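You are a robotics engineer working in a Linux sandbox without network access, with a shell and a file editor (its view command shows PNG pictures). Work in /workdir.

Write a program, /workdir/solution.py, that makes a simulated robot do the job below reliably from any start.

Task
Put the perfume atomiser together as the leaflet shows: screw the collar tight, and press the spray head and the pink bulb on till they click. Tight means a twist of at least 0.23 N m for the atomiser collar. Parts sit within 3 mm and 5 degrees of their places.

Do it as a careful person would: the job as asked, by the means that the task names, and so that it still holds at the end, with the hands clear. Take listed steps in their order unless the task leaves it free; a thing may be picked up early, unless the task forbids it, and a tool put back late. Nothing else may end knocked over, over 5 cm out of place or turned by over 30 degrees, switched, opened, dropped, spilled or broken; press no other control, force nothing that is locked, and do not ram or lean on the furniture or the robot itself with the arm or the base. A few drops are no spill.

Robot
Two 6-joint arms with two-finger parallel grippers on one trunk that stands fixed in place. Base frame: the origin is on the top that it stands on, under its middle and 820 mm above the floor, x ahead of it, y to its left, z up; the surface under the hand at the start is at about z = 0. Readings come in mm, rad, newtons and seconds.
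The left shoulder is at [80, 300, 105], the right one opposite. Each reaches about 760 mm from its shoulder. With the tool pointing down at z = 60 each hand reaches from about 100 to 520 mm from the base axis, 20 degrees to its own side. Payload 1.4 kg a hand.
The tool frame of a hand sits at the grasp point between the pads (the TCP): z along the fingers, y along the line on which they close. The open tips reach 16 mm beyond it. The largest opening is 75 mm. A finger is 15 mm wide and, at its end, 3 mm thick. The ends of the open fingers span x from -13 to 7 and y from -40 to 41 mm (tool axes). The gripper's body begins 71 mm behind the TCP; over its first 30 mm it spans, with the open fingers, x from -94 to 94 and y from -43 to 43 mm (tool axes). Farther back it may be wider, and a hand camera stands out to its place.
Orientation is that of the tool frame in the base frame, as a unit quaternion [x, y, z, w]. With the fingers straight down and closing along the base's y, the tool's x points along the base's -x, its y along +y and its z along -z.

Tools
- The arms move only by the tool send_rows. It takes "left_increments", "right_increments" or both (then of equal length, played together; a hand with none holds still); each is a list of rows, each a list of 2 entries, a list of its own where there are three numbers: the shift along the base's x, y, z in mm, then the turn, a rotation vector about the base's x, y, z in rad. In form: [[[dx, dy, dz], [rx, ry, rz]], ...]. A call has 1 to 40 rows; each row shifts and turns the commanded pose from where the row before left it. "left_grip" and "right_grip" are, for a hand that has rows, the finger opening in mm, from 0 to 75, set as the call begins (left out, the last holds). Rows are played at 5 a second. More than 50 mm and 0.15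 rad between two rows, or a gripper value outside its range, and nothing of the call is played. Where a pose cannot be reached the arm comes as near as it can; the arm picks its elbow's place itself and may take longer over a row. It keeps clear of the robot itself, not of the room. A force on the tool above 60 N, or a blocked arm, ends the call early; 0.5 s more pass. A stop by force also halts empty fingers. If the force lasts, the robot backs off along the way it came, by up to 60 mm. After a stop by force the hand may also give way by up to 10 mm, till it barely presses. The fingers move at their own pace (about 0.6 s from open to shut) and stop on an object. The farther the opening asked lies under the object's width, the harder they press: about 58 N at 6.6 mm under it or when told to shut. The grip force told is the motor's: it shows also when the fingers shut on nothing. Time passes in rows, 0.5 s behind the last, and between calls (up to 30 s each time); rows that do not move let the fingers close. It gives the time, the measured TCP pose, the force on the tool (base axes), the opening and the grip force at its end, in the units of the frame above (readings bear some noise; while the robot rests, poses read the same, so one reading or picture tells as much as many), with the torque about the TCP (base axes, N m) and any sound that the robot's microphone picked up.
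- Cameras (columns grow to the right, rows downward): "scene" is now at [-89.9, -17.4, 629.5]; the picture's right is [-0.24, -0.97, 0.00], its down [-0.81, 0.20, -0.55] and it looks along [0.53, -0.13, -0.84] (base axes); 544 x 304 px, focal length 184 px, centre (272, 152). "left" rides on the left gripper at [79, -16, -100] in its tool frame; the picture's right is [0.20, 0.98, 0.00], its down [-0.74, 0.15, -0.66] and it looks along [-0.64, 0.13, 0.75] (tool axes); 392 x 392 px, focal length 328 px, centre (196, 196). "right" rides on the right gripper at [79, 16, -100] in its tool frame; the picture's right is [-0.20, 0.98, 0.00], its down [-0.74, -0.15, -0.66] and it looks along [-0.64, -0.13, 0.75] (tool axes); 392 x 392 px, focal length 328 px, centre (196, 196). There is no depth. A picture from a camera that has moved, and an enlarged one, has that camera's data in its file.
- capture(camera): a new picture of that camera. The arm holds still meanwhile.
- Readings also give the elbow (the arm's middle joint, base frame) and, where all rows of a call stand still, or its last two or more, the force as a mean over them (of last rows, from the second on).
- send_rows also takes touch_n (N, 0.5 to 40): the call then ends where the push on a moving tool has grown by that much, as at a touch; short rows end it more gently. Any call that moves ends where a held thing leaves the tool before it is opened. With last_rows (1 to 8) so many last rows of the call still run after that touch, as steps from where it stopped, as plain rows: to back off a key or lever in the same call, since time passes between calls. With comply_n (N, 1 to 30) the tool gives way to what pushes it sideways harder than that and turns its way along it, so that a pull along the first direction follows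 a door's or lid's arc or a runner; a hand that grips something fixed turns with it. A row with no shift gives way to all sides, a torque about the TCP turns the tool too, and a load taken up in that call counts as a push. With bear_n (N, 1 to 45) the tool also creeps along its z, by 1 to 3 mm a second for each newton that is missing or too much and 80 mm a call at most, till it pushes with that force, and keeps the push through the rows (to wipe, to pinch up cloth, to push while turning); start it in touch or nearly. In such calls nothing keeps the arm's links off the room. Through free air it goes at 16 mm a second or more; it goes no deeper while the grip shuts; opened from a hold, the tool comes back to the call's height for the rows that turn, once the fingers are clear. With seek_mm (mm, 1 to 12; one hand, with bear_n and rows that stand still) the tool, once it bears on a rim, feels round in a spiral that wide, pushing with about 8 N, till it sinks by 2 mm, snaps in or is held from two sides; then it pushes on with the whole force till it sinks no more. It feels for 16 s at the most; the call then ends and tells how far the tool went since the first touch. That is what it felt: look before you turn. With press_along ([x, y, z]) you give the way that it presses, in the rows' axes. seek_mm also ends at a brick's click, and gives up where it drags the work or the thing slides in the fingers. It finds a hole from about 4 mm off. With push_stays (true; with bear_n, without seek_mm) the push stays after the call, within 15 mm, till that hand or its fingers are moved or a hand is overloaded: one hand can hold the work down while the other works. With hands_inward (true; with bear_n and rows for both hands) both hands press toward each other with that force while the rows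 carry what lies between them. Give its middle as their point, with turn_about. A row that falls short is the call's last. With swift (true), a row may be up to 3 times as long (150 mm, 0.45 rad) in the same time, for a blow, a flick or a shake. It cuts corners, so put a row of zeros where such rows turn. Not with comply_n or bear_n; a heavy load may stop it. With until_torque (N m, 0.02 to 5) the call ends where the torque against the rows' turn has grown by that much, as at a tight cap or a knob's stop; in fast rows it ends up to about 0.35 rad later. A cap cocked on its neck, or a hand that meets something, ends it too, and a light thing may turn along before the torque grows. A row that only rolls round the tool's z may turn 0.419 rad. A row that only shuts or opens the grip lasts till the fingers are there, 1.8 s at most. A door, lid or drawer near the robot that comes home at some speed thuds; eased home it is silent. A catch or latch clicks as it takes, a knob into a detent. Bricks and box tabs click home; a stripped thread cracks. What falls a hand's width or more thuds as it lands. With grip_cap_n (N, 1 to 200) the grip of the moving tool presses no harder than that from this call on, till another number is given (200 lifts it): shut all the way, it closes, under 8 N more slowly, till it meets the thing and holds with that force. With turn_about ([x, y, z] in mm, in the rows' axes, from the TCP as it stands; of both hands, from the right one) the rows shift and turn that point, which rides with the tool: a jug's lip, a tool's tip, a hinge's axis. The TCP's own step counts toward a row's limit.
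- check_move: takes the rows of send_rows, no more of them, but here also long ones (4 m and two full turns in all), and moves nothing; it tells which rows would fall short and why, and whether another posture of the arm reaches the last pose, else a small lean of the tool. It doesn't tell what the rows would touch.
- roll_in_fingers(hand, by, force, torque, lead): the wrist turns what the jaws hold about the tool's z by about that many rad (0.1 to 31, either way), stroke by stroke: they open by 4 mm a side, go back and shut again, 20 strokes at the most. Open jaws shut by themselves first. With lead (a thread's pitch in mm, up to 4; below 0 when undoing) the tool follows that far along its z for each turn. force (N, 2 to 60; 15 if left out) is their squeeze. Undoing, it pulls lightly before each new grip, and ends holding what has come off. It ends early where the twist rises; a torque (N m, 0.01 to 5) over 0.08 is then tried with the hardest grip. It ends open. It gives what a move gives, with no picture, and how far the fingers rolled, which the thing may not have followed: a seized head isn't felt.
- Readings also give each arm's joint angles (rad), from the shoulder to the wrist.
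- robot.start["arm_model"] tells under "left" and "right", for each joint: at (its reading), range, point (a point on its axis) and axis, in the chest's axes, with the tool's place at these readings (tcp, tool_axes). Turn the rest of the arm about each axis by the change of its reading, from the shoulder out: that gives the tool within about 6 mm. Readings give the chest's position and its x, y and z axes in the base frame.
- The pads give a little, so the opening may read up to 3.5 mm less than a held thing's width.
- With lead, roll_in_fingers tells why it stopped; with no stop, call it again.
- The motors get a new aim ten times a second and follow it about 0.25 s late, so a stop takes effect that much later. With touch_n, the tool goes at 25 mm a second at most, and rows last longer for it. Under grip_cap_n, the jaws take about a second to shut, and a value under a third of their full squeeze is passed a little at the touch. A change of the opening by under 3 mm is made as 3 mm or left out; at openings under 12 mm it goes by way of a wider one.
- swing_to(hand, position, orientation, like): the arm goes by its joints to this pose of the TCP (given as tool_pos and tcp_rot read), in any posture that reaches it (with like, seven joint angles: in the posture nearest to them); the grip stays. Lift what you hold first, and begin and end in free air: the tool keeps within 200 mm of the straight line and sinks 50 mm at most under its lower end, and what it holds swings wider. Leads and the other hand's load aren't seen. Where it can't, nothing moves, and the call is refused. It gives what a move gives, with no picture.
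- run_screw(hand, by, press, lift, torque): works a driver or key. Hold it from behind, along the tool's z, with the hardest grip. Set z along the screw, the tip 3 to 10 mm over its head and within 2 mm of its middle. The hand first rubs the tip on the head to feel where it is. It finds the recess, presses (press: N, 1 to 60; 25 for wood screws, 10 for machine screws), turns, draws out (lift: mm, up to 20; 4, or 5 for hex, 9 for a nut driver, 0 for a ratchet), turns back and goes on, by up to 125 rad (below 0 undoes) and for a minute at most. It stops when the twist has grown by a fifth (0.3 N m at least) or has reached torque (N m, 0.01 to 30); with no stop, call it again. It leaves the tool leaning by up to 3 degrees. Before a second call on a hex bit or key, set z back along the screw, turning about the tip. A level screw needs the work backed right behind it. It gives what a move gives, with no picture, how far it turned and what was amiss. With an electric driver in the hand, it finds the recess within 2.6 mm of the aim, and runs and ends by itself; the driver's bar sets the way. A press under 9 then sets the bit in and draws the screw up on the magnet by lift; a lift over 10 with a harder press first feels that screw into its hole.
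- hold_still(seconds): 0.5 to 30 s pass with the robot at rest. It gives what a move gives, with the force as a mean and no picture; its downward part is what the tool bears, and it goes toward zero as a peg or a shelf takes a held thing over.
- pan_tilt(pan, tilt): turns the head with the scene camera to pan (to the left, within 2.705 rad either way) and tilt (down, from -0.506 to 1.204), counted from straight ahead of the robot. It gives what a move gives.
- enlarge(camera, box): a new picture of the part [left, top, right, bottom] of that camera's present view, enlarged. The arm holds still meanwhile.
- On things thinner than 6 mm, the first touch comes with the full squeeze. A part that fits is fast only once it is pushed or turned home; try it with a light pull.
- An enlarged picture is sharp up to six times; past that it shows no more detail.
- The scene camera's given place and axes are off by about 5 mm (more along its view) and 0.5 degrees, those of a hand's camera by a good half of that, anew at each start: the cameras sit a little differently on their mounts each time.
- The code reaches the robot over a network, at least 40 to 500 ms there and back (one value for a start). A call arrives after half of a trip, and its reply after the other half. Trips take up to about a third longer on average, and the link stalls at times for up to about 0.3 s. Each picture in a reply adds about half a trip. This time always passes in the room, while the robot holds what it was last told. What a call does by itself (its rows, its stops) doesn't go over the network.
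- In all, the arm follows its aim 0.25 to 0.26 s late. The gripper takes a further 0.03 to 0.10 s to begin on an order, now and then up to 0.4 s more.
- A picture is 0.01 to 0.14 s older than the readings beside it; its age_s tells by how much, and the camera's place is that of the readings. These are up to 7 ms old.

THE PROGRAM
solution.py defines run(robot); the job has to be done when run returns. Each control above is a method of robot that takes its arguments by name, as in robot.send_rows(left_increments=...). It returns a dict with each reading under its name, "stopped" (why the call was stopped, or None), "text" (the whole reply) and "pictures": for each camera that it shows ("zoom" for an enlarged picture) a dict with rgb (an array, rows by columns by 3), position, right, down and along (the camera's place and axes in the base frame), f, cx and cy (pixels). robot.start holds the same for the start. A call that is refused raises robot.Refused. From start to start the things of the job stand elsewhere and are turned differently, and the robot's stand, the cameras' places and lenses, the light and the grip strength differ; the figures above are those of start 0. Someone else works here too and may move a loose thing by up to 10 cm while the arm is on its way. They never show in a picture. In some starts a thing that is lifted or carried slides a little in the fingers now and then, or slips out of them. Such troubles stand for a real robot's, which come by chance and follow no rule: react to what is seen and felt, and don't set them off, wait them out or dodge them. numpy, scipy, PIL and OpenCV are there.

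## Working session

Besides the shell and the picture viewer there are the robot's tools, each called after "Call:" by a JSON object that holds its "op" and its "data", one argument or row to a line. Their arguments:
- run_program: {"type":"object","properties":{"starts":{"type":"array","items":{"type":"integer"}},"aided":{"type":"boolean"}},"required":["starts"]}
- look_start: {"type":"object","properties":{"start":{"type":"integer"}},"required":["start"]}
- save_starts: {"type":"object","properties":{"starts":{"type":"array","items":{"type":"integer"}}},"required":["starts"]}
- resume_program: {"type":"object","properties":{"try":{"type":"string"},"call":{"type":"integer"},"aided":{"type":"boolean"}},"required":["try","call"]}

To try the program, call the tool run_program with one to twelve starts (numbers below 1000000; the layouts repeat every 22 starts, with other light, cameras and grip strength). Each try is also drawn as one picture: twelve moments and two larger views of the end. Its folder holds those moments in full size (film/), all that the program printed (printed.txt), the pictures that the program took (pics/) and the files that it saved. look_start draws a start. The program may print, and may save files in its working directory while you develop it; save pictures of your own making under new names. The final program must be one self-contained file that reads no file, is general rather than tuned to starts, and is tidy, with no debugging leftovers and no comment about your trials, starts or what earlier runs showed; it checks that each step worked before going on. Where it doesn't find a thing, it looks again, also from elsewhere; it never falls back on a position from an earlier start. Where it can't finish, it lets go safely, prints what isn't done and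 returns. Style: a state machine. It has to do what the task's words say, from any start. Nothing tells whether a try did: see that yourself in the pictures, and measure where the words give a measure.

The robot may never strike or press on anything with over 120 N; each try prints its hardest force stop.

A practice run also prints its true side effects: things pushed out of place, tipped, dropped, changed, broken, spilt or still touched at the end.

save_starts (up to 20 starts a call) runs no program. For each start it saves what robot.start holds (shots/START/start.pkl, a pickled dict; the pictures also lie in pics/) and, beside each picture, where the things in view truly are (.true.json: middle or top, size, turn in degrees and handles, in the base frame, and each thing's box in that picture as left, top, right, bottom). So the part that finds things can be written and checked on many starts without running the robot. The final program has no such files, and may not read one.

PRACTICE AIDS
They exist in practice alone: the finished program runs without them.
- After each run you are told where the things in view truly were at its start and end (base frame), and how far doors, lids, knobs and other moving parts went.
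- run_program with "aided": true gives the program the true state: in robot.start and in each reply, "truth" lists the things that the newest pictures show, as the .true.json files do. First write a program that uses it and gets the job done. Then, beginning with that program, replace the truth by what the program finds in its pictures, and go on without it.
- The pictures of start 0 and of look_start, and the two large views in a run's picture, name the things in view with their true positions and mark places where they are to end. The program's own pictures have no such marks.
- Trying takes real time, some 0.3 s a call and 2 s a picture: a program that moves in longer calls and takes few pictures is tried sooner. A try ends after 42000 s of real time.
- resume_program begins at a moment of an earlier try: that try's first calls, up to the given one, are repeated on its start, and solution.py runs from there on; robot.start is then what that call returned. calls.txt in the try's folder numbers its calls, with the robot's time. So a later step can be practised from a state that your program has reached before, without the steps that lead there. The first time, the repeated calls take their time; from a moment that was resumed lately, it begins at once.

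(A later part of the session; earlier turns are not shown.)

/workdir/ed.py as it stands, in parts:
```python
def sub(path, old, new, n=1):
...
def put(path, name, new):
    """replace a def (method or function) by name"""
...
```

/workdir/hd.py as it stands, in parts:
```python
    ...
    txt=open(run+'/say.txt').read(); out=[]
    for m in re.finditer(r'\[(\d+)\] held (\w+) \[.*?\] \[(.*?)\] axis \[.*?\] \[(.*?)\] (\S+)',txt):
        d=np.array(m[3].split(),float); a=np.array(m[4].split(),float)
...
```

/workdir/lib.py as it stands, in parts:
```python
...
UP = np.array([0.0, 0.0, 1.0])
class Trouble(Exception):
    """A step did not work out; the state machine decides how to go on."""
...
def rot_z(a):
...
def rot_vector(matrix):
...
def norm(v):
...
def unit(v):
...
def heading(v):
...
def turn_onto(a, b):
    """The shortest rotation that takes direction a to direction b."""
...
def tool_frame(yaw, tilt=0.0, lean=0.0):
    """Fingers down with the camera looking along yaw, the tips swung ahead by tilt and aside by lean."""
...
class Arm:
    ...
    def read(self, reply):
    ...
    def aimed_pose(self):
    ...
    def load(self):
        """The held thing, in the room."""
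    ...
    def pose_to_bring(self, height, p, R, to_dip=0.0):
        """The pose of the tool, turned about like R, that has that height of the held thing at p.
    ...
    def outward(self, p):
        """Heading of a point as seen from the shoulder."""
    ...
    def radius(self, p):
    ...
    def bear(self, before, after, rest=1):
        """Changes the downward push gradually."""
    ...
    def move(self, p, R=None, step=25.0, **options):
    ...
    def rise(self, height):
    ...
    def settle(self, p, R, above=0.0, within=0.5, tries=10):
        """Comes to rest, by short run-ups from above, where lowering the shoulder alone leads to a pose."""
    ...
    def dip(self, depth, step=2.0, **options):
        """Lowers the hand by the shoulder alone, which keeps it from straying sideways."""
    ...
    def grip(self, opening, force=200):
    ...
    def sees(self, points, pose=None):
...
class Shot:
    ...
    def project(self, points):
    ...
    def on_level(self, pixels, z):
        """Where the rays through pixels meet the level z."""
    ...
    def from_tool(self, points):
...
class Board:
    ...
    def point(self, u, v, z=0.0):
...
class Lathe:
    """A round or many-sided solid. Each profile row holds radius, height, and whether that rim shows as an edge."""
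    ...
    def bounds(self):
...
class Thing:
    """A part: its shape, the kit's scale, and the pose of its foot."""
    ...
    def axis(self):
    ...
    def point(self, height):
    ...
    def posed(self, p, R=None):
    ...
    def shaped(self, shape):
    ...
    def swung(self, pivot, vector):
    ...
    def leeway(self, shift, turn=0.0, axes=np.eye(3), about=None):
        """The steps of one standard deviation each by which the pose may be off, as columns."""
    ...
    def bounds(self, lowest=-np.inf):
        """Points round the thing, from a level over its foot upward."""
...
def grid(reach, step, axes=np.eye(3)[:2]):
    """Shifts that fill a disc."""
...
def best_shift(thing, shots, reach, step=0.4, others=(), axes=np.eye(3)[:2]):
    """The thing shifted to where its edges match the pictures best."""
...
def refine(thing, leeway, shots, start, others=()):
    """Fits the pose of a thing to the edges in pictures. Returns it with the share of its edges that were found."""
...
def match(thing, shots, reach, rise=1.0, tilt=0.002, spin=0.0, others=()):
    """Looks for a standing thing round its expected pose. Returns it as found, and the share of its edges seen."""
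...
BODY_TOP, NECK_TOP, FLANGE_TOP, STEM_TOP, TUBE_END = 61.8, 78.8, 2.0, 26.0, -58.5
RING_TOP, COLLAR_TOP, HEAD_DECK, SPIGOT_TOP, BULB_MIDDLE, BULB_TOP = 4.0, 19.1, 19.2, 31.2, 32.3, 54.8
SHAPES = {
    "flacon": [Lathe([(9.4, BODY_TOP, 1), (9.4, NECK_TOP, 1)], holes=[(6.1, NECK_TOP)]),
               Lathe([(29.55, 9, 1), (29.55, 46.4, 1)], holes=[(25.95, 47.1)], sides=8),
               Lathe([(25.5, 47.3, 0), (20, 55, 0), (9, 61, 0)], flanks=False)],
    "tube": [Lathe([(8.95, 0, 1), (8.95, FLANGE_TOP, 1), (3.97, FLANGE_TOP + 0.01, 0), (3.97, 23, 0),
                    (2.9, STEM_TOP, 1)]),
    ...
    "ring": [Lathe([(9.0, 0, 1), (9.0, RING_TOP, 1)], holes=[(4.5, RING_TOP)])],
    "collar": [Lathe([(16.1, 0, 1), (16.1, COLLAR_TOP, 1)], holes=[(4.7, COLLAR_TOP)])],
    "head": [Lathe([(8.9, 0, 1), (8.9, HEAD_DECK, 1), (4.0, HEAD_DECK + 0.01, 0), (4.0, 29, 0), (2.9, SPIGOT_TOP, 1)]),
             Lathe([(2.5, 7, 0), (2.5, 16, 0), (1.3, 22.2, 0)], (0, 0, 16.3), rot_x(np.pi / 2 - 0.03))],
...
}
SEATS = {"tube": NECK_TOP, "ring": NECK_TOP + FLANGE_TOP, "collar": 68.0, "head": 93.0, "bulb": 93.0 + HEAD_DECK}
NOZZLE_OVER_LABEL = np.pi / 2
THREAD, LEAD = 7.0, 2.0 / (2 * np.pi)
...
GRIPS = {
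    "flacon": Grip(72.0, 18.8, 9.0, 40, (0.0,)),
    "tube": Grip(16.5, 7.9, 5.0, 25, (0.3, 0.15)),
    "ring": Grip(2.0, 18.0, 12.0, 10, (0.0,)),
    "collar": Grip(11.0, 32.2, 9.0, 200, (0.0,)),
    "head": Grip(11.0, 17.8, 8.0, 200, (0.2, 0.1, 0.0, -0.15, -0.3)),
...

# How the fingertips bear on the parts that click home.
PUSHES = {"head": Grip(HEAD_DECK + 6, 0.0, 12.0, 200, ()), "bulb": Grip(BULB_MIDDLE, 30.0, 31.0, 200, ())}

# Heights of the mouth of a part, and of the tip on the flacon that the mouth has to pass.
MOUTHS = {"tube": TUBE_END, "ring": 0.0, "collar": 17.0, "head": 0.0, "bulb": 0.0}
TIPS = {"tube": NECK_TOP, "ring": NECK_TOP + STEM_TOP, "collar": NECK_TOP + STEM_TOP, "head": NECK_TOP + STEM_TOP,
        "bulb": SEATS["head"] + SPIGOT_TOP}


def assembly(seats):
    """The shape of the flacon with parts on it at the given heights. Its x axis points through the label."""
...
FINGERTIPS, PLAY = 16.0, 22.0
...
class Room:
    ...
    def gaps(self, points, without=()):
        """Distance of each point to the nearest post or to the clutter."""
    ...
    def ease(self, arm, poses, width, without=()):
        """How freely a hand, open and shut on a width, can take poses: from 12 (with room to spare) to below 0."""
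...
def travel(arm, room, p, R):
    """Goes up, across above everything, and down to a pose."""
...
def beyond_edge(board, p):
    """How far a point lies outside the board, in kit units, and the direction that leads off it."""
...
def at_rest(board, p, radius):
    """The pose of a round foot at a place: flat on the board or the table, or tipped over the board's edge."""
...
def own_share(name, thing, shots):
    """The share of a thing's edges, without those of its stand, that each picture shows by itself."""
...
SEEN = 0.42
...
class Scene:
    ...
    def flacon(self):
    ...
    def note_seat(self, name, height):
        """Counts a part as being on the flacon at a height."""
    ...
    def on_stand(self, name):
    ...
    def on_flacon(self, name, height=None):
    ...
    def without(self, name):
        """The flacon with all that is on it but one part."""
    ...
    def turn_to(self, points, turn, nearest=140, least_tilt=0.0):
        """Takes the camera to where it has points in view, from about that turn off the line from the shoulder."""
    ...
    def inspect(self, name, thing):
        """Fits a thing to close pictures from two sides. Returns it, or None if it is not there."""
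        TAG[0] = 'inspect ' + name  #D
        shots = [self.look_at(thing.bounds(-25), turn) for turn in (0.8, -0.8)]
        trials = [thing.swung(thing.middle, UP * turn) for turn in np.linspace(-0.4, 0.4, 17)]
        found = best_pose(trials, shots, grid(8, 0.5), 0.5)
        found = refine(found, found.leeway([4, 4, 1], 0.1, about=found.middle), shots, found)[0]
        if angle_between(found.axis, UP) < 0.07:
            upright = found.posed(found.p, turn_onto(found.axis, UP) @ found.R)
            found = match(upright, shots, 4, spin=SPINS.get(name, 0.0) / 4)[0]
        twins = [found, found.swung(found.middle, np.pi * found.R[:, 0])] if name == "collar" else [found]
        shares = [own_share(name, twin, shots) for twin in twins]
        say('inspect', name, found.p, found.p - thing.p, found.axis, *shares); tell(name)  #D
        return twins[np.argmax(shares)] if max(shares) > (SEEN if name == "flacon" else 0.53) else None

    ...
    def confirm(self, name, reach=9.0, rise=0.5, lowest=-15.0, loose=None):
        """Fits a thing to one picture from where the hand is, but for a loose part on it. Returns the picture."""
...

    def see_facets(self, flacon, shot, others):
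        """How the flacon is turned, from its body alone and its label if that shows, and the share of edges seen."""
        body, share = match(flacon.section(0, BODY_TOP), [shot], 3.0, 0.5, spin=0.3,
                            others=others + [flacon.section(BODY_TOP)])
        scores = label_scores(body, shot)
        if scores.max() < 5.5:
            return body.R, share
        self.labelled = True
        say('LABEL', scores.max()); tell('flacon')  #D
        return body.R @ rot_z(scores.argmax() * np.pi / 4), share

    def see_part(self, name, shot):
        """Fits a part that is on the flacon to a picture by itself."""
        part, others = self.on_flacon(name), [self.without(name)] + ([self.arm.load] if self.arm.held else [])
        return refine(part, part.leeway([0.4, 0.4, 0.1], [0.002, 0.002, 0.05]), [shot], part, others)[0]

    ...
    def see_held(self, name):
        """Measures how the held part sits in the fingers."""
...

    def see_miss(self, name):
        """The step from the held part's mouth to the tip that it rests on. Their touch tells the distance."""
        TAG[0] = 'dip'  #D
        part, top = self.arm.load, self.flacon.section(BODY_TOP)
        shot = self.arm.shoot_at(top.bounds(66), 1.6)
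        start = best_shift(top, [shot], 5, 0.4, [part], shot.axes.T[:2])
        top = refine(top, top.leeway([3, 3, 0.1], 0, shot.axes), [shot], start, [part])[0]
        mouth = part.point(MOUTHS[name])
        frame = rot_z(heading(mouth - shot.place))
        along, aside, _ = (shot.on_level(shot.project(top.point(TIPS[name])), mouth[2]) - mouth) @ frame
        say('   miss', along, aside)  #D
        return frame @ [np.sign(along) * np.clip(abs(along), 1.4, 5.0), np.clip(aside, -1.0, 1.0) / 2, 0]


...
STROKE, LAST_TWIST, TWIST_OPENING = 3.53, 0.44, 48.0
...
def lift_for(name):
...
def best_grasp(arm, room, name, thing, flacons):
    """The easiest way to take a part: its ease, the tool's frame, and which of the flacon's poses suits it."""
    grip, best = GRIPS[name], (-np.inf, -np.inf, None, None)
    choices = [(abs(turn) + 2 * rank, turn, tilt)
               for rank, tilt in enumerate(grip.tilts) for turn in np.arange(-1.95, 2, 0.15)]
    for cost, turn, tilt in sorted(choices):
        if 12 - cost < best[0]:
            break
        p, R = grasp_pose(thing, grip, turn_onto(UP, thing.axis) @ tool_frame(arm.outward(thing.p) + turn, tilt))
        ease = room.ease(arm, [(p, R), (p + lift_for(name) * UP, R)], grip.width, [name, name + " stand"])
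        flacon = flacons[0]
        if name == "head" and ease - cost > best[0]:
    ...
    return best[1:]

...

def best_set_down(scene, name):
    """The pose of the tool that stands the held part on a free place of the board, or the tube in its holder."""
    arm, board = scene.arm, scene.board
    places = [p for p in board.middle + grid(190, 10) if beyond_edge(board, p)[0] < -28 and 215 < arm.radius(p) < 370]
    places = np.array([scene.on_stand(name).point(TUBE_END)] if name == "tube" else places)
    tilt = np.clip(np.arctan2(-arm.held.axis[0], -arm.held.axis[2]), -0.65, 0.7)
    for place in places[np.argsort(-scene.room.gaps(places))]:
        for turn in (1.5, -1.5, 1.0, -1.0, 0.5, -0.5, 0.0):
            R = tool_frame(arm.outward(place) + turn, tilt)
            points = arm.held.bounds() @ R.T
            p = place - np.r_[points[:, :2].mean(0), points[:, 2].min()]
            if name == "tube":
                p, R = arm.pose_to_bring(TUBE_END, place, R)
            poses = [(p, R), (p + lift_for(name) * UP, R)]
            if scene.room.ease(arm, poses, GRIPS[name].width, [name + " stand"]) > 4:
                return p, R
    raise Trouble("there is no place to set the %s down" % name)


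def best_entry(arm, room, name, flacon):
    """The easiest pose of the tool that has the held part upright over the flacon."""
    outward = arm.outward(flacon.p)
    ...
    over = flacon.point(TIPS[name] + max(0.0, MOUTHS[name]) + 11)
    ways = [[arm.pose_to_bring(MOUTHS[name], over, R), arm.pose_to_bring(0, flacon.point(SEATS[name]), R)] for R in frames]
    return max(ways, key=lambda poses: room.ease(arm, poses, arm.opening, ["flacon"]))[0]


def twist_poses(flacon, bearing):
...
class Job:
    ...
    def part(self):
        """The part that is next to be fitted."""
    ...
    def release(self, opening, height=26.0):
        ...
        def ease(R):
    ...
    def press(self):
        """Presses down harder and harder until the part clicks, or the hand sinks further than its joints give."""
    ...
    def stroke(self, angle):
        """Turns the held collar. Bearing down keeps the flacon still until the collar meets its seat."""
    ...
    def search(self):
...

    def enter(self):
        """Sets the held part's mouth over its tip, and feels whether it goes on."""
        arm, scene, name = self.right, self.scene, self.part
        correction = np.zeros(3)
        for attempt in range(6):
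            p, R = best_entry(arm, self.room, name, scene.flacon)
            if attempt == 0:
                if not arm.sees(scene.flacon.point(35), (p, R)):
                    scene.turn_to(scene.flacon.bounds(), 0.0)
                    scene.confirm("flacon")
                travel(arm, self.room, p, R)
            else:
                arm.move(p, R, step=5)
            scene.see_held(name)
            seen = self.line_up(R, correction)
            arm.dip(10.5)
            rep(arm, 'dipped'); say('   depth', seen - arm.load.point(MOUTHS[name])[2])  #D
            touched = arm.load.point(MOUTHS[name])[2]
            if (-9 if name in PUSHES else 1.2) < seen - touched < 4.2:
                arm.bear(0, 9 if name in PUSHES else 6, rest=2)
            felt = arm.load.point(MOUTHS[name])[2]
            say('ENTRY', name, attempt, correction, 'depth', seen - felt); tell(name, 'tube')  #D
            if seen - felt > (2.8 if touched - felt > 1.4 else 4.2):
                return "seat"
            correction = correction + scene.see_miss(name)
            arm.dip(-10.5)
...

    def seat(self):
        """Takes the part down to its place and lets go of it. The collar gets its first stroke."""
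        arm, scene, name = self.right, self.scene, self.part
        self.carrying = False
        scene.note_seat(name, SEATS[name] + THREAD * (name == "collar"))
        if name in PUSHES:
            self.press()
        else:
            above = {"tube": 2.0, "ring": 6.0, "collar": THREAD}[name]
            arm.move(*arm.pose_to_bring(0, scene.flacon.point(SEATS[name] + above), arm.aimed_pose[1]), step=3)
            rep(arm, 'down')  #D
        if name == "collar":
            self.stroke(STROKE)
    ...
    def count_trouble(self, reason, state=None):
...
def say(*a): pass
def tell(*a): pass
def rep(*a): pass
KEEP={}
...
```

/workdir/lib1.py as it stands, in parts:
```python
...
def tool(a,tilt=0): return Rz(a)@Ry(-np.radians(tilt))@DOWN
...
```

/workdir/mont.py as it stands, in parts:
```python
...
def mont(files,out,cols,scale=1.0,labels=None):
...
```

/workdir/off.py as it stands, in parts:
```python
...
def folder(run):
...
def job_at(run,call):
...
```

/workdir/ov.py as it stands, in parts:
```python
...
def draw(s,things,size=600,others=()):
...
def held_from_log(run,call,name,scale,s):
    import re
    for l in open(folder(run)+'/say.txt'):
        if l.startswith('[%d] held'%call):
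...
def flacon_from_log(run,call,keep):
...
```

View /workdir/v/a.png

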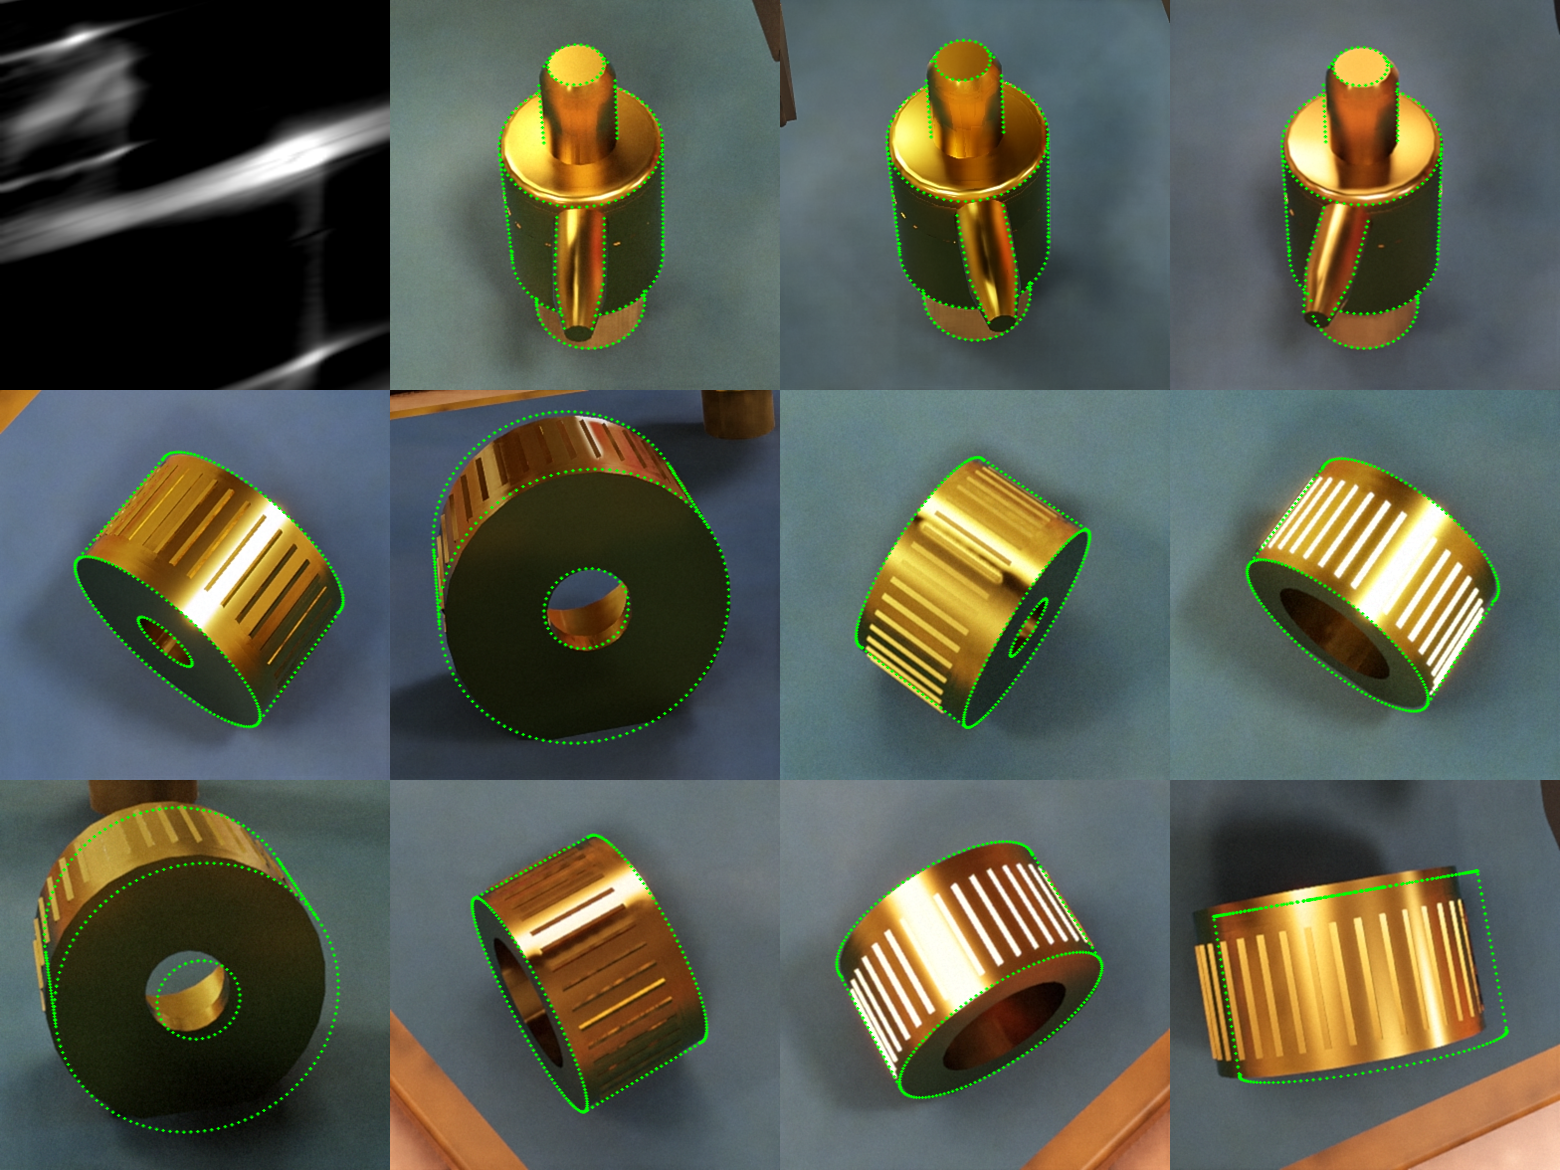

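```bash
cd /workdir && cat > e1.py <<'E'
from ed import *
sub('f_', '4.0, 19.1, 19.2, 31.2, 32.3, 54.8', '4.0, 19.1, 20.1, 31.1, 32.3')
sub('f_', ', BULB_MIDDLE, BULB_TOP =', ', BULB_MIDDLE =')
sub('f_', '''[Lathe([(8.9, 0, 1), (8.9, HEAD_DECK, 1), (4.0, HEAD_DECK + 0.01, 0), (4.0, 29, 0), (2.9, SPIGOT_TOP, 1)]),''',
'''[Lathe([(8.9, 0, 1), (8.9, 19.3, 1), (8.2, HEAD_DECK, 1), (4.0, HEAD_DECK + 0.01, 1), (4.0, 29, 0),
                    (2.9, SPIGOT_TOP, 1)]),''')
sub('f_', 'holes=[(4.7, COLLAR_TOP)]', 'holes=[(9.8, 0), (4.7, COLLAR_TOP)]')
sub('f_', '"head": 93.0, "bulb": 93.0 + HEAD_DECK', '"head": 92.5, "bulb": 92.5 + HEAD_DECK')
E
python3 e1.py; python3 build.py; cat > t.py <<'E'
from ov import *
import re
ims=[];labs=[]
for run in sorted(glob.glob('runs/044*')+glob.glob('runs/037*')):
    run=run[5:]
    arm,shots,truth,L,keep=load(run); S={s.call:s for s in shots}
    txt=open(folder(run)+'/say.txt').read()
    if "STATE enter ['bulb']" not in txt: continue
    row=run
    for name,bearer in (('head','tube'),('bulb','head')):
        t=txt[txt.index("STATE enter ['%s']"%name):]
        hc=int(re.search(r'\[(\d+)\] held',t).group(1)); s=S[hc+1]
        fl=flacon_from_log(run,hc+1,keep); job=job_at(run,max(k for k in keep['cp'] if k<hc)); sc=job.scene
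        if 'head' in sc.seats: sc.seats['head']=SEATS['head']
        sc.things['flacon']=fl.shaped(assembly(sc.seats))
        b=held_from_log(run,hc,name,fl.scale,s); others=[sc.without(bearer),b]; part=sc.on_flacon(bearer); h=TIPS[name]-SEATS[bearer]
        old=refine(part, part.leeway([0.4, 0.4, 0.1], [0.002, 0.002, 0.05]), [s], part, others)
        st=best_shift(part,[s],2.0,0.25,others)
        new=refine(st, st.leeway([0.6, 0.6, 0.1], [0.02, 0.02, 0.05], about=st.point(h-8)), [s], st, others)
        tip=part.shaped([Lathe([(4.0,h-6,0),(4,h-2.1 if name=='bulb' else h-3,0),(2.9,h,1)])]); st=best_shift(tip,[s],2.5,0.25,others); ref=refine(st,st.leeway([2,2,0.01]),[s],st,others)
        F=rot_z(heading(part.p-s.place)); z=part.point(h)[2]
        e=lambda t:((s.on_level(s.project(t.point(h)),z)-ref[0].point(h))@F)[:2].round(1)
        d=re.findall(r'ENTRY %s.* depth (\S+)'%name,t)
        row+=' | %s %s %s %.2f n%d'%(e(part),e(old[0]),e(new[0]),new[1],len(d))
        if name=='bulb' and len(d)>1: ims.append(draw(s,[new[0]],390,others)); labs.append(run)
    print(row)
mont(ims,'v/a.png',3,1.0,labs)
E
python3 t.py
```

```text
037_start111 | [0.5 0.2] [0.1 0. ] [-0.  0.] 0.93 n1 | [-0.1  0.2] [-0.1 -0.1] [-0. -0.] 0.91 n1
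037_start123 | [0.6 0.2] [0.1 0. ] [-0. -0.] 0.82 n1 | [-0.4  0.4] [-0.3  0.1] [-0.2  0. ] 0.93 n1
037_start124 | [0.5 0.4] [0.1 0.1] [0. 0.] 0.83 n1 | [-0.7 -0.1] [-0.5 -0.1] [-0.2  0.1] 0.89 n4
037_start125 | [1.2 0.4] [0.6 0.1] [-0. -0.] 0.93 n4 | [0.4 0.9] [0.2 0.3] [-0.   0.1] 0.90 n7
037_start128 | [0.1 1.2] [0.2 1.4] [-0.  -0.1] 0.90 n1 | [-0.9  0.6] [-0.3 -0.1] [-0.1 -0. ] 0.86 n1
037_start129 | [-0.3 -0.1] [-0.  0.] [-0. -0.] 0.93 n1 | [-0.9 -0.2] [-0.3 -0.1] [-0.2  0. ] 0.91 n1
037_start130 | [ 0.1 -0.3] [-0.   0.3] [-0.1  0.2] 0.72 n1 | [-0.3  0.5] [-0.2  0.1] [-0.1 -0. ] 0.91 n1
037_start131 | [0.1 0.1] [0.  0.1] [-0. -0.] 0.86 n1 | [-0.9 -0. ] [-0.3 -0.1] [-0.1 -0. ] 0.91 n6
044_start127 | [-0.1  0.2] [-0.  0.] [-0. -0.] 0.95 n1 | [-0.4  0.3] [-0.3 -0.1] [-0.2 -0. ] 0.89 n1
044_start222 | [0.1 1.1] [0.  0.1] [-0. -0.] 0.96 n1 | [-0.4  1.1] [-0.2  0.3] [-0.   0.1] 0.85 n1
044_start223 | [-0.7  2. ] [-0.   2.1] [0.7 2.3] 0.76 n1 | [-0.5  0.5] [-0.3  0.1] [-0.1  0. ] 0.88 n1
044_start224 | [0.4 0.4] [0. 0.] [-0. -0.] 0.82 n1 | [-0.2  0.6] [-0.1  0. ] [-0.   0.1] 0.91 n1
044_start227 | [0.8 0.9] [0.6 0.3] [-0. -0.] 0.92 n1 | [-0.2  1.1] [-0.1  0.6] [-0.1  0. ] 0.93 n1
044_start228 | [1.2 0.5] [0.6 0. ] [-0.  0.] 0.96 n1 | [0.2 0.5] [-0.1 -0. ] [-0.2 -0. ] 0.79 n2
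044_start234 | [0.5 0.9] [0.1 0.1] [-0. -0.] 0.95 n1 | [-0.4  0.6] [-0.2 -0.1] [-0.1  0. ] 0.90 n6
044_start235 | [0.6 0.5] [0. 0.] [-0. -0.] 0.93 n1 | [0.  0.1] [-0.1 -0.2] [-0. -0.] 0.91 n3
044_start241 | [0.5 0.2] [0.  0.1] [-0. -0.] 0.92 n1 | [ 0.1 -0. ] [-0.1 -0.2] [-0.1 -0. ] 0.91 n1
```

View /workdir/v/a.png

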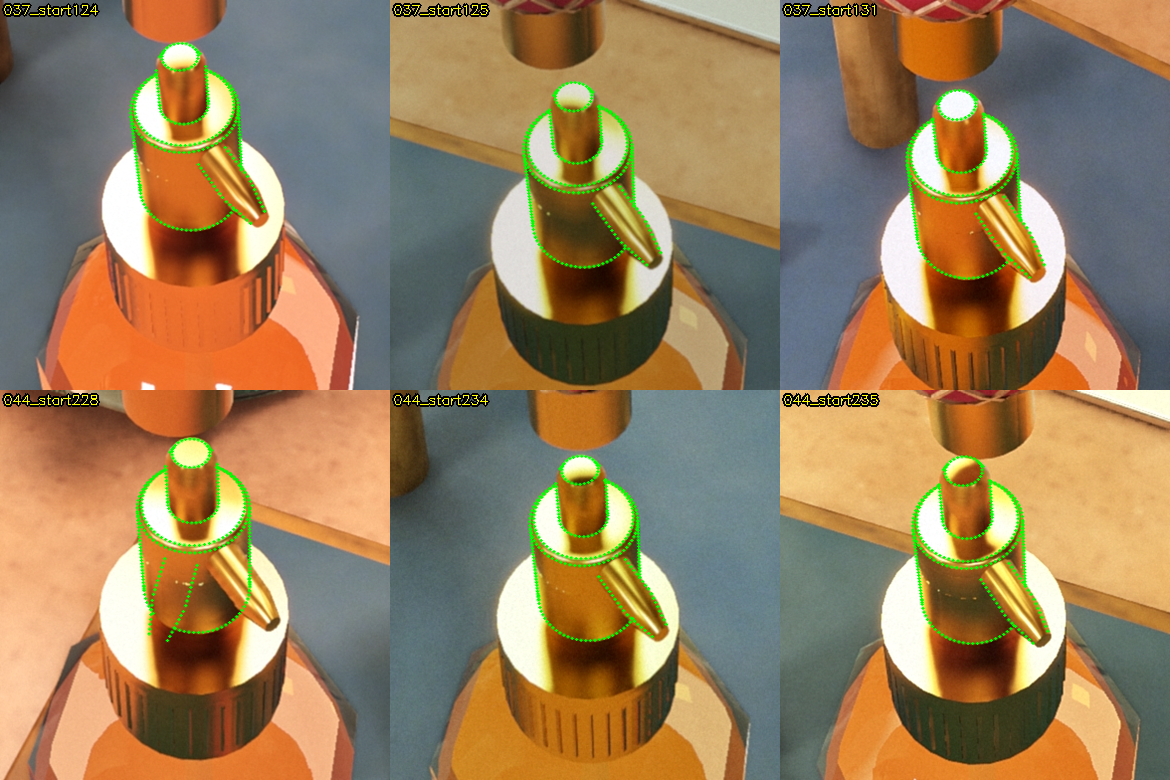

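```bash
cd /workdir && grep -h "down tcp" runs/044*/say.txt runs/037*/say.txt | grep -v "set down" | sed 's/.*off \[\([^]]*\)\].*/\1/' | awk '{printf "%.0f ", $3}'; echo; cat > e1.py <<'E'
from ed import *
put('j_', 'see_part', '''
    def see_tip(self, name, shot):
        """Where a picture shows the tip that the mouth of the held part has to pass."""
        if name not in BEARERS:
            return self.flacon.point(TIPS[name])
        bearer = BEARERS[name]
        height, others = TIPS[name] - SEATS[bearer], [self.without(bearer), self.arm.load]
        part = best_shift(self.on_flacon(bearer), [shot], 2.0, 0.25, others)
        leeway = part.leeway([0.6, 0.6, 0.1], [0.02, 0.02, 0.05], about=part.point(height - 8))
        return refine(part, leeway, [shot], part, others)[0].point(height)
''')
put('j_', 'see_miss', '''
    def see_miss(self, name):
        """The step from the held part's mouth to the tip that it rests on. Their touch tells the distance."""
        shot = self.confirm_top(5.0, 3.0)
        KEEP['shots'][shot.call]['tag'] = 'dip'  #D
        mouth = self.arm.load.point(MOUTHS[name])
        frame = rot_z(heading(mouth - shot.place))
        along, aside, _ = (shot.on_level(shot.project(self.see_tip(name, shot)), mouth[2]) - mouth) @ frame
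        say('   miss', along, aside)  #D
        step = np.array([along, 0.6 * aside, 0])
        return frame @ unit(step) * np.clip(norm(step), 1.0, 4.0)
''')
sub('j_', '''    def see_facets(self, flacon, shot, others):''', '''    def confirm_top(self, reach, rise):
        return self.confirm("flacon", reach, rise, 66.0 if "collar" in self.seats else 46.0)

    def see_facets(self, flacon, shot, others):''')
sub('j_', '''        if scores.max() < 5.5:
            return body.R, share
        self.labelled = True
        say('LABEL', scores.max()); tell('flacon')  #D
        return body.R @ rot_z(scores.argmax() * np.pi / 4), share
''', '''        facet = np.round(heading(self.flacon.R[:, 0] @ body.R) / (np.pi / 4))
        if scores.max() > 5.5:
            facet, self.labelled = scores.argmax(), True
            say('LABEL', scores.max()); tell('flacon')  #D
        return body.R @ rot_z(facet * np.pi / 4), share
''')
sub('j_', '''        return twins[np.argmax(shares)] if max(shares) > (SEEN if name == "flacon" else 0.53) else None''',
'''        if max(shares) < (SEEN if name == "flacon" else 0.53):
            return None
        return twins[-1] if shares[-1] > shares[0] + 0.03 * found.axis[2] else found''')
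sub('f_', '''        "bulb": SEATS["head"] + SPIGOT_TOP}
''', '''        "bulb": SEATS["head"] + SPIGOT_TOP}
BEARERS = {"ring": "tube", "collar": "tube", "head": "tube", "bulb": "head"}
''')
sub('f_', '''# Heights of the mouth of a part, and of the tip on the flacon that the mouth has to pass.''',
'''# The height of a part's mouth, that of the tip on the flacon which the mouth has to pass, and the part with that tip.''')
put('k_2', 'line_up', '''
    def line_up(self, R, correction, gap):
        """Hovers with the held part's mouth a gap over the tip that it has to pass. Returns the tip's height."""
        arm, scene, name = self.right, self.scene, self.part
        goal = None
        for _ in range(4):
            tip = scene.flacon.point(TIPS[name])
            if name in BEARERS or arm.sees(scene.flacon.point(40)):
                tip = scene.see_tip(name, scene.confirm_top(9.0 if goal is None else 4.0, 1.5))
            if goal is not None and norm((tip - goal)[:2]) < 0.6:
                break
            p, R = arm.pose_to_bring(MOUTHS[name], tip + correction, R, 9.0 * (name in PUSHES))
            if goal is None:
                arm.move(np.r_[p[:2], arm.aimed_pose[0][2]], R, step=8)
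                arm.move(p + (gap + 2.5) * UP, R, step=5)
            arm.settle(p, R, above=gap)
            goal = tip
        return tip[2]

    def goes_on(self, tip_height, gap):
        """Lowers the held part onto the tip, and on toward its seat if it slides there. Returns whether it did."""
        arm, name = self.right, self.part
        arm.dip(gap + 6)
        rep(arm, 'dipped')  #D
        first = tip_height - arm.load.point(MOUTHS[name])[2]
        if first < 4.2 and (first > 1.2 or name in PUSHES):
            arm.bear(0, 9 if name in PUSHES else 6, rest=2)
        depth = tip_height - arm.load.point(MOUTHS[name])[2]
        say('ENTRY', name, first, 'depth', depth); tell(name, 'tube')  #D
        if depth < (2.8 if name == "head" and depth > first + 1.4 else 4.2):
            return False
        if name in PUSHES:
            return True
        foot = self.scene.flacon.point(SEATS[name] + RELEASES[name])
        arm.move(*arm.pose_to_bring(0, foot, arm.aimed_pose[1]), step=3)
        rep(arm, 'down')  #D
        if arm.load.p[2] > foot[2] + 8:
            arm.rise(TIPS[name] - MOUTHS[name] - SEATS[name])
            raise Trouble("the %s sticks on its way down" % name)
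        return True
''')
put('k_2', 'enter', '''
    def enter(self):
        """Sets the held part's mouth over its tip, and feels whether it goes on."""
        arm, scene, name = self.right, self.scene, self.part
        correction, gap = np.zeros(3), 8.5 if name in PUSHES else 4.5
        for attempt in range(6):
            ease, (p, R) = best_entry(arm, self.room, name, scene.flacon)
            say('entry ease', ease)  #D
            if ease < -3:
                self.count_trouble("the %s cannot be brought over the flacon" % name)
                return "put_away"
            if attempt == 0:
                if not arm.sees(scene.flacon.point(35), (p, R)):
                    scene.turn_to(scene.flacon.bounds(), 0.0)
                    scene.confirm("flacon")
                travel(arm, self.room, p, R)
            else:
                arm.move(p, R, step=5)
            scene.see_held(name)
            if self.goes_on(self.line_up(R, correction, gap), gap):
                return "seat"
            correction = correction + scene.see_miss(name)
            arm.dip(-10.5)
        raise Trouble("the %s does not go on" % name)
''')
put('k_2', 'seat', '''
    def seat(self):
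        """Presses the part home, or gives the collar its first stroke, and lets go."""
        name, self.carrying = self.part, False
        self.scene.note_seat(name, SEATS[name] + THREAD * (name == "collar"))
        if name in PUSHES:
            self.press()
        if name == "collar":
            self.stroke(STROKE)
        self.release(GRIPS[name].width + PLAY)
        return "check"
''')
sub('f_', '''# How the fingertips bear''', '''# How far over their seats the parts that slide on are let down to.
RELEASES = {"tube": 2.0, "ring": 6.0, "collar": THREAD}

# How the fingertips bear''')
sub('k_1', '''    """The easiest pose of the tool that has the held part upright over the flacon."""''',
'''    """The ease and the pose of the easiest way to have the held part upright over the flacon."""''')
sub('k_1', '''    ways = [[arm.pose_to_bring(MOUTHS[name], over, R), arm.pose_to_bring(0, flacon.point(SEATS[name]), R)] for R in frames]
    return max(ways, key=lambda poses: room.ease(arm, poses, arm.opening, ["flacon"]))[0]
''', '''    ways = [[arm.pose_to_bring(MOUTHS[name], over, R), arm.pose_to_bring(0, flacon.point(SEATS[name]), R)]
            for R in frames]
    return max([(room.ease(arm, way, arm.opening, ["flacon"]), way[0]) for way in ways], key=lambda entry: entry[0])
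''')
sub('k_1', '''        ease = room.ease(arm, [(p, R), (p + lift_for(name) * UP, R)], grip.width, [name, name + " stand"])
''', '''        ease = room.ease(arm, [(p, R), (p + lift_for(name) * UP, R)], grip.width, [name, support])
''')
sub('k_1', '''    choices = [(abs(turn) + 2 * rank, turn, tilt)''', '''    support = "flacon" if norm((thing.p - flacons[0].p)[:2]) < 12 else name + " stand"
    choices = [(abs(turn) + 2 * rank, turn, tilt)''')
put('k_1', 'best_set_down', '''
def best_set_down(scene, name):
    """The pose of the tool that sets the held part on a free place, upright if it can, or the tube in its holder."""
    arm, board = scene.arm, scene.board
    places = np.array([at_rest(board, p, 1)[0] for p in board.middle + grid(230, 12)
                       if not -28 < beyond_edge(board, p)[0] < 40 and 215 < arm.radius(p) < 370])
    outside = np.array([max(0, beyond_edge(board, p)[0]) for p in places])
    places = places[np.argsort(2 * outside - np.minimum(70, scene.room.gaps(places)))]
    for tilt in (np.clip(np.arctan2(-arm.held.axis[0], -arm.held.axis[2]), -0.65, 0.7), 0.0):
        for place in [scene.on_stand(name).point(TUBE_END)] if name == "tube" else places:
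            for turn in (1.5, -1.5, 1.0, -1.0, 0.5, -0.5, 0.0):
                R = tool_frame(arm.outward(place) + turn, tilt)
                points = arm.held.bounds() @ R.T
                p = place - np.r_[points[:, :2].mean(0), points[:, 2].min()]
                if name == "tube":
                    p, R = arm.pose_to_bring(TUBE_END, place, R)
                poses = [(p, R), (p + lift_for(name) * UP, R)]
                if scene.room.ease(arm, poses, GRIPS[name].width, ["tube stand"] * (name == "tube")) > 4:
                    return p, R
    raise Trouble("there is no place to set the %s down" % name)
''')
E
python3 e1.py; python3 build.py; cat > t.py <<'E'
from ov import *
import re
for run in sorted(glob.glob('runs/044*')+glob.glob('runs/037*')+glob.glob('runs/036*')):
    run=run[5:]
    arm,shots,truth,L,keep=load(run); S={s.call:s for s in shots}
    if len(keep['cp'])<7: continue
    sc=job_at(run,sorted(keep['cp'])[1]).scene; row=run[-3:]
    for l in open(folder(run)+'/say.txt'):
        m=re.match(r'\[(\d+)\] inspect collar',l)
        if m and float(l.split()[-1].strip(']'))>0.53:
            v=[np.array(x.split(),float) for x in re.findall(r'\[([^\]]*)\]',l)[1:]]; c=int(m.group(1))
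            sh=[s for s in shots if s.call<=c][-2:]
            f=Thing(SHAPES['collar'],sc.board.scale,v[0],turn_onto(UP,unit(v[2])) if len(v)>2 and len(v[2])==3 else np.eye(3))
            row+=' z%.1f %.2f/%.2f'%(f.axis[2],own_share('collar',f,sh),own_share('collar',f.swung(f.middle,np.pi*f.R[:,0]),sh))
    print(row,end='; ')
E
python3 t.py
```

```text
0 -1 2 0 -1 8 -1 -1 3 1 1 3 2 14 -0 -2 -1 -1 -2 -1 0 3 0 -1 7 -0 -3 8 1 -1 1 -1 -1 4 -0 -1 -0 1 -1 2 -1 -3 -2 -0 -1 3 -0 -3 8 -1 1 2 1 0 8 
rt0 z1.0 0.99/0.75 z1.0 0.99/0.75 z1.0 1.00/0.75; t10 z1.0 0.99/0.75 z1.0 0.99/0.75; t11 z1.0 1.00/0.75 z1.0 0.91/0.72; t12 z1.0 0.95/0.72; t16 z1.0 0.98/0.75 z1.0 0.95/0.72; rt9 z1.0 0.97/0.67; 111 z1.0 0.98/0.75; 123 z1.0 0.98/0.76; 124 z1.0 0.99/0.75; 125 z1.0 0.96/0.73; 128 z1.0 0.98/0.75; 129 z1.0 0.99/0.75; 130 z1.0 0.98/0.74; 131 z1.0 0.98/0.74; 127 z1.0 0.97/0.76 z0.0 0.76/0.94 z1.0 0.99/0.76; 222 z1.0 0.97/0.74; 223 z1.0 0.96/0.72; 224 z1.0 0.98/0.74 z0.0 0.98/0.78 z1.0 0.97/0.73; 225 z0.9 0.98/0.74; 226 z1.0 0.96/0.72; 227 z1.0 0.95/0.73 z1.0 0.95/0.71 z1.0 0.97/0.67; 228 z1.0 0.98/0.75 z0.0 0.93/0.83 z1.0 0.99/0.75; 234 z1.0 0.99/0.77; 235 z1.0 0.94/0.70; 241 z1.0 0.98/0.73; 
```

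```bash
cd /workdir && cat > t.py <<'E'
import glob,re
for f in sorted(glob.glob('runs/0[34][467]*/say.txt')):
    L=open(f).read().split('\n')
    for i,l in enumerate(L):
        m=re.search(r'\] down tcp.*off \[([^\]]*)\]',l)
        if m and float(m.group(1).split()[2])>3.5: print(f[5:17],L[i-1][6:28],re.sub(' +',' ',l[l.index('off'):]),'\n      ',re.sub(' +',' ',L[i+1])[:120])
E
python3 t.py
```

```text
034_start2/s STATE seat ['collar']  off [0.37 0.39 8.1 ] F [1.6 2.1 6.5] T [0.01 0.04 0.03] open 30.70 
       [146] STROKE 3.53 push 10 tcp [304.27 -79.35 94.79] off [-1.89 -3.33 -3.23] F [ 2.3 2.1 10. ] T [0.04 0.28 0.02] open 30
034_start3/s STATE seat ['collar']  off [0.48 0.66 7.4 ] F [2.7 2.6 4.3] T [0.02 0.14 0.01] open 28.80 
       [135] STROKE 3.53 push 10 tcp [272.03 -82.06 97.62] off [-2.19 -0.87 -2.39] F [-0.2 1.4 9.5] T [ 0.1 -0.09 0.06] open 28
036_start0/s STATE seat ['collar']  off [-0.26 0.28 7.86] F [2.2 1.5 5.1] T [0.1 0.03 0.05] open 32.50 
       [167] STROKE 3.53 push 10 tcp [ 288.57 -151.7 102.37] off [-3.27 -1.16 -3.49] F [1.2 0.9 7.8] T [0.24 0.03 0.07] open 32
036_start10/ STATE seat ['collar']  off [ 0.69 -0.39 7.6 ] F [1.1 3. 4.3] T [0. 0.11 0.02] open 27.40 
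       [175] STROKE 3.53 push 10 tcp [255.91 -22.45 93.21] off [-0.59 -1.23 -2.78] F [ 1.4 1.8 10.5] T [0.07 0.11 0.07] open 27
037_start111 STATE seat ['collar']  off [ 0.65 -0.26 4.27] F [2.7 3.1 3. ] T [0.02 0.05 0.02] open 28.80 
       [177] STROKE 3.53 push 10 tcp [324.4 -58.87 90.94] off [-1.32 -1.42 -0.22] F [3.1 2.5 9.8] T [0.18 0.26 0.04] open 28.80
037_start129 STATE seat ['collar']  off [ 0.13 -0.06 7.93] F [1.5 3.1 5.5] T [0. 0.12 0. ] open 29.90 
       [138] STROKE 3.53 push 10 tcp [253. -50.16 104.19] off [-1.52 -1.27 -4.89] F [0.8 1.6 8.2] T [ 0.17 -0.14 0.05] open 29.
037_start131 STATE seat ['collar']  off [-0.19 0.36 8.2 ] F [2. 0.6 3.7] T [0. 0.06 0.03] open 28.10 
       [131] STROKE 3.53 push 10 tcp [ 267.59 -130.45 87.89] off [-3.35 -4.62 -2.77] F [2.2 1.4 8.7] T [0.09 0.1 0.05] open 28.
044_start222 STATE seat ['collar']  off [-0.1 0.15 8.02] F [2.7 3.1 5.4] T [0. 0.05 0.06] open 30.80 
       [135] STROKE 3.53 push 10 tcp [313.36 -67.99 94.14] off [-3.81 -2.9 -3.65] F [1.7 0.7 9. ] T [0.19 0.1 0.07] open 30.40
044_start225 TATE seat ['ring'] cal off [-0.5 -0.15 14. ] F [3.7 0.2 9.5] T [0.02 0.04 0.03] open 15.30 
       [88] STATE check ['ring'] call 88 t 216 real 246 cpu 28
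044_start234 STATE seat ['collar']  off [0.35 0.22 7.17] F [2.1 1.9 4.8] T [0.01 0.14 0.05] open 27.00 
       [153] STROKE 3.53 push 10 tcp [ 257.15 -131.28 89.87] off [-5.07 -4.86 -1.8 ] F [1. 1. 8.9] T [ 0.08 -0.08 0.09] open 27
044_start235 STATE seat ['collar']  off [ 0.5 -0.19 7.68] F [2.5 2.4 5.3] T [0.02 0.13 0.05] open 28.50 
       [115] STROKE 3.53 push 10 tcp [319.04 -90.88 90.08] off [-1.36 -1.22 -4.86] F [1.4 0.5 7.9] T [ 0.11 -0.11 0.09] open 28
```

```bash
cd /workdir && cat > e1.py <<'E'
from ed import *
sub('k_2', '''        if arm.load.p[2] > foot[2] + 8:''', '''        if name != "collar" and arm.load.p[2] > foot[2] + 8:''')
E
python3 e1.py; python3 build.py; cat > t.py <<'E'
import glob,re
for f in sorted(glob.glob('runs/044*/say.txt')):
    t=open(f).read()
    if "STATE take ['head']" not in t: continue
    a=t.index("STATE take ['head']"); b=t.index("STATE take ['bulb']")
    pre=re.findall(r'see flacon.*yaw (\S+)',t[:a])[-1]
    u=t[a:b]
    print(f[14:17],'pre',pre,'flacon',re.findall(r'see flacon.*yaw (\S+)',u),'head',re.findall(r'see head.*yaw (\S+)',u),'truthF',re.findall(r'flacon \[[^\]]*\] y(\S+)',t[:a])[-1],re.findall(r'(head|flacon) \[[^\]]*\] y(-?\d+)',u),re.findall(r'seat head.*yaw (\S+)',u))
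E
python3 t.py
```

```text
127 pre -125.8 flacon ['-125.8', '-125.8', '-125.7'] head ['-100.1'] truthF -34 [('head', '-31'), ('head', '-31'), ('flacon', '-34')] ['0.4']
222 pre -118.0 flacon ['-118.0', '-118.0', '-118.0', '-118.0', '-118.3'] head ['-81.0'] truthF -27 [('head', '-28'), ('head', '-28'), ('flacon', '-27')] ['-2.4']
223 pre 100.3 flacon ['100.3', '100.3', '99.6'] head ['-96.6'] truthF -171 [('head', '-170'), ('head', '-170'), ('flacon', '-170')] ['4.1']
224 pre -137.7 flacon ['-137.7', '-137.7', '-138.1'] head ['-75.3'] truthF -48 [('head', '-48'), ('head', '-48'), ('flacon', '-48')] ['-2.0']
227 pre -111.0 flacon ['-111.0', '-111.0', '-111.0'] head ['-80.1'] truthF -21 [('head', '-21'), ('head', '-22'), ('flacon', '-21')] ['-6.7']
228 pre -111.7 flacon ['-111.7', '-111.7', '-111.7', '-111.5'] head ['-75.1'] truthF -22 [('head', '-22'), ('head', '-22'), ('flacon', '-22')] ['-0.2']
234 pre -121.4 flacon ['-121.4', '-121.4', '-121.0'] head ['-74.3'] truthF -32 [('head', '-31'), ('head', '-31'), ('flacon', '-32')] ['-0.3']
235 pre -123.6 flacon ['-123.6', '-123.6', '-124.1'] head ['-83.4'] truthF -33 [('head', '-33'), ('head', '-33'), ('flacon', '-33')] ['0.3']
241 pre -122.1 flacon ['-122.1', '-122.1', '-122.6'] head ['-98.6'] truthF -32 [('head', '-34'), ('head', '-34'), ('flacon', '-32')] ['-2.5']
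```

```bash
cd /workdir && cat > t.py <<'E'
from ov import *
import re
ims=[]
for run in sorted(glob.glob('runs/044*')):
    run=run[5:]; t=open(folder(run)+'/say.txt').read()
    if "STATE take ['head']" not in t: continue
    row=run[-3:]
    for st in ('enter','seat'):
        c=int(re.search(r"\[(\d+)\] STATE %s \['head"%st,t).group(1)); job=job_at(run,c); a=job.right
        row+=' %.1f'%np.degrees(rot_vector(a.taken.R.T@a.held.R)[2])
    row+=' load-flacon %.1f'%np.degrees(rot_vector(job.scene.on_flacon('head',93).R.T@a.load.R)[2])+' q %s'%a.q+' off %s'%(a.offsets*1e3).round()
    print(row)
    if run[-3:] in ('127','241','234'):
        arm,shots,truth,L,keep=load(run); s=[s for s in shots if s.tag=='held head'][-1]
        ims.append(draw(s,[a.held.posed(s.from_tool(a.held.p),s.tool@a.held.R).shaped(SHAPES['head'])],480))
mont(ims,'v/a.png',3,1.0,['']*3)
E
python3 t.py
```

```text
127 -8.2 -7.5 load-flacon 0.8 q [ 0.65 -0.01  1.88  1.04  1.53  0.24] off [ -0.   4.  -0.  19.  93. -14.]
222 0.2 0.0 load-flacon -0.1 q [ 0.74  0.24  1.56  1.15  1.44 -0.52] off [  0.   2.   2. -12.  33.  60.]
223 0.5 0.3 load-flacon -0.4 q [0.44 0.16 1.69 1.28 1.5  1.55] off [ -0.  11.  -8.  12. -59. -53.]
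224 -0.9 -1.9 load-flacon -1.1 q [ 0.57 -0.    1.79  1.18  1.64  0.18] off [  0.   2.  -3. -27. -28.   4.]
227 2.2 2.6 load-flacon 0.3 q [ 0.92  0.19  1.62  1.13  1.49 -0.65] off [  0.  12. -11.  12. -22.  81.]
228 -3.6 -3.5 load-flacon 0.1 q [ 0.89  0.33  1.43  1.11  1.49 -0.57] off [ -0.  -3. -17. 136. -21.   2.]
234 0.8 13.9 load-flacon 13.1 q [ 0.72 -0.1   1.96  1.09  1.46 -0.69] off [-0.  8. -6. 26. -0. 10.]
235 0.2 0.4 load-flacon 0.2 q [ 0.7   0.21  1.62  1.11  1.47 -0.57] off [ -0.  -4.  -3.  47.   5. -38.]
241 -2.5 -3.9 load-flacon -1.5 q [ 0.69 -0.09  1.94  1.13  1.44 -0.6 ] off [  0.   7. -12. -26.  11.  -6.]
```

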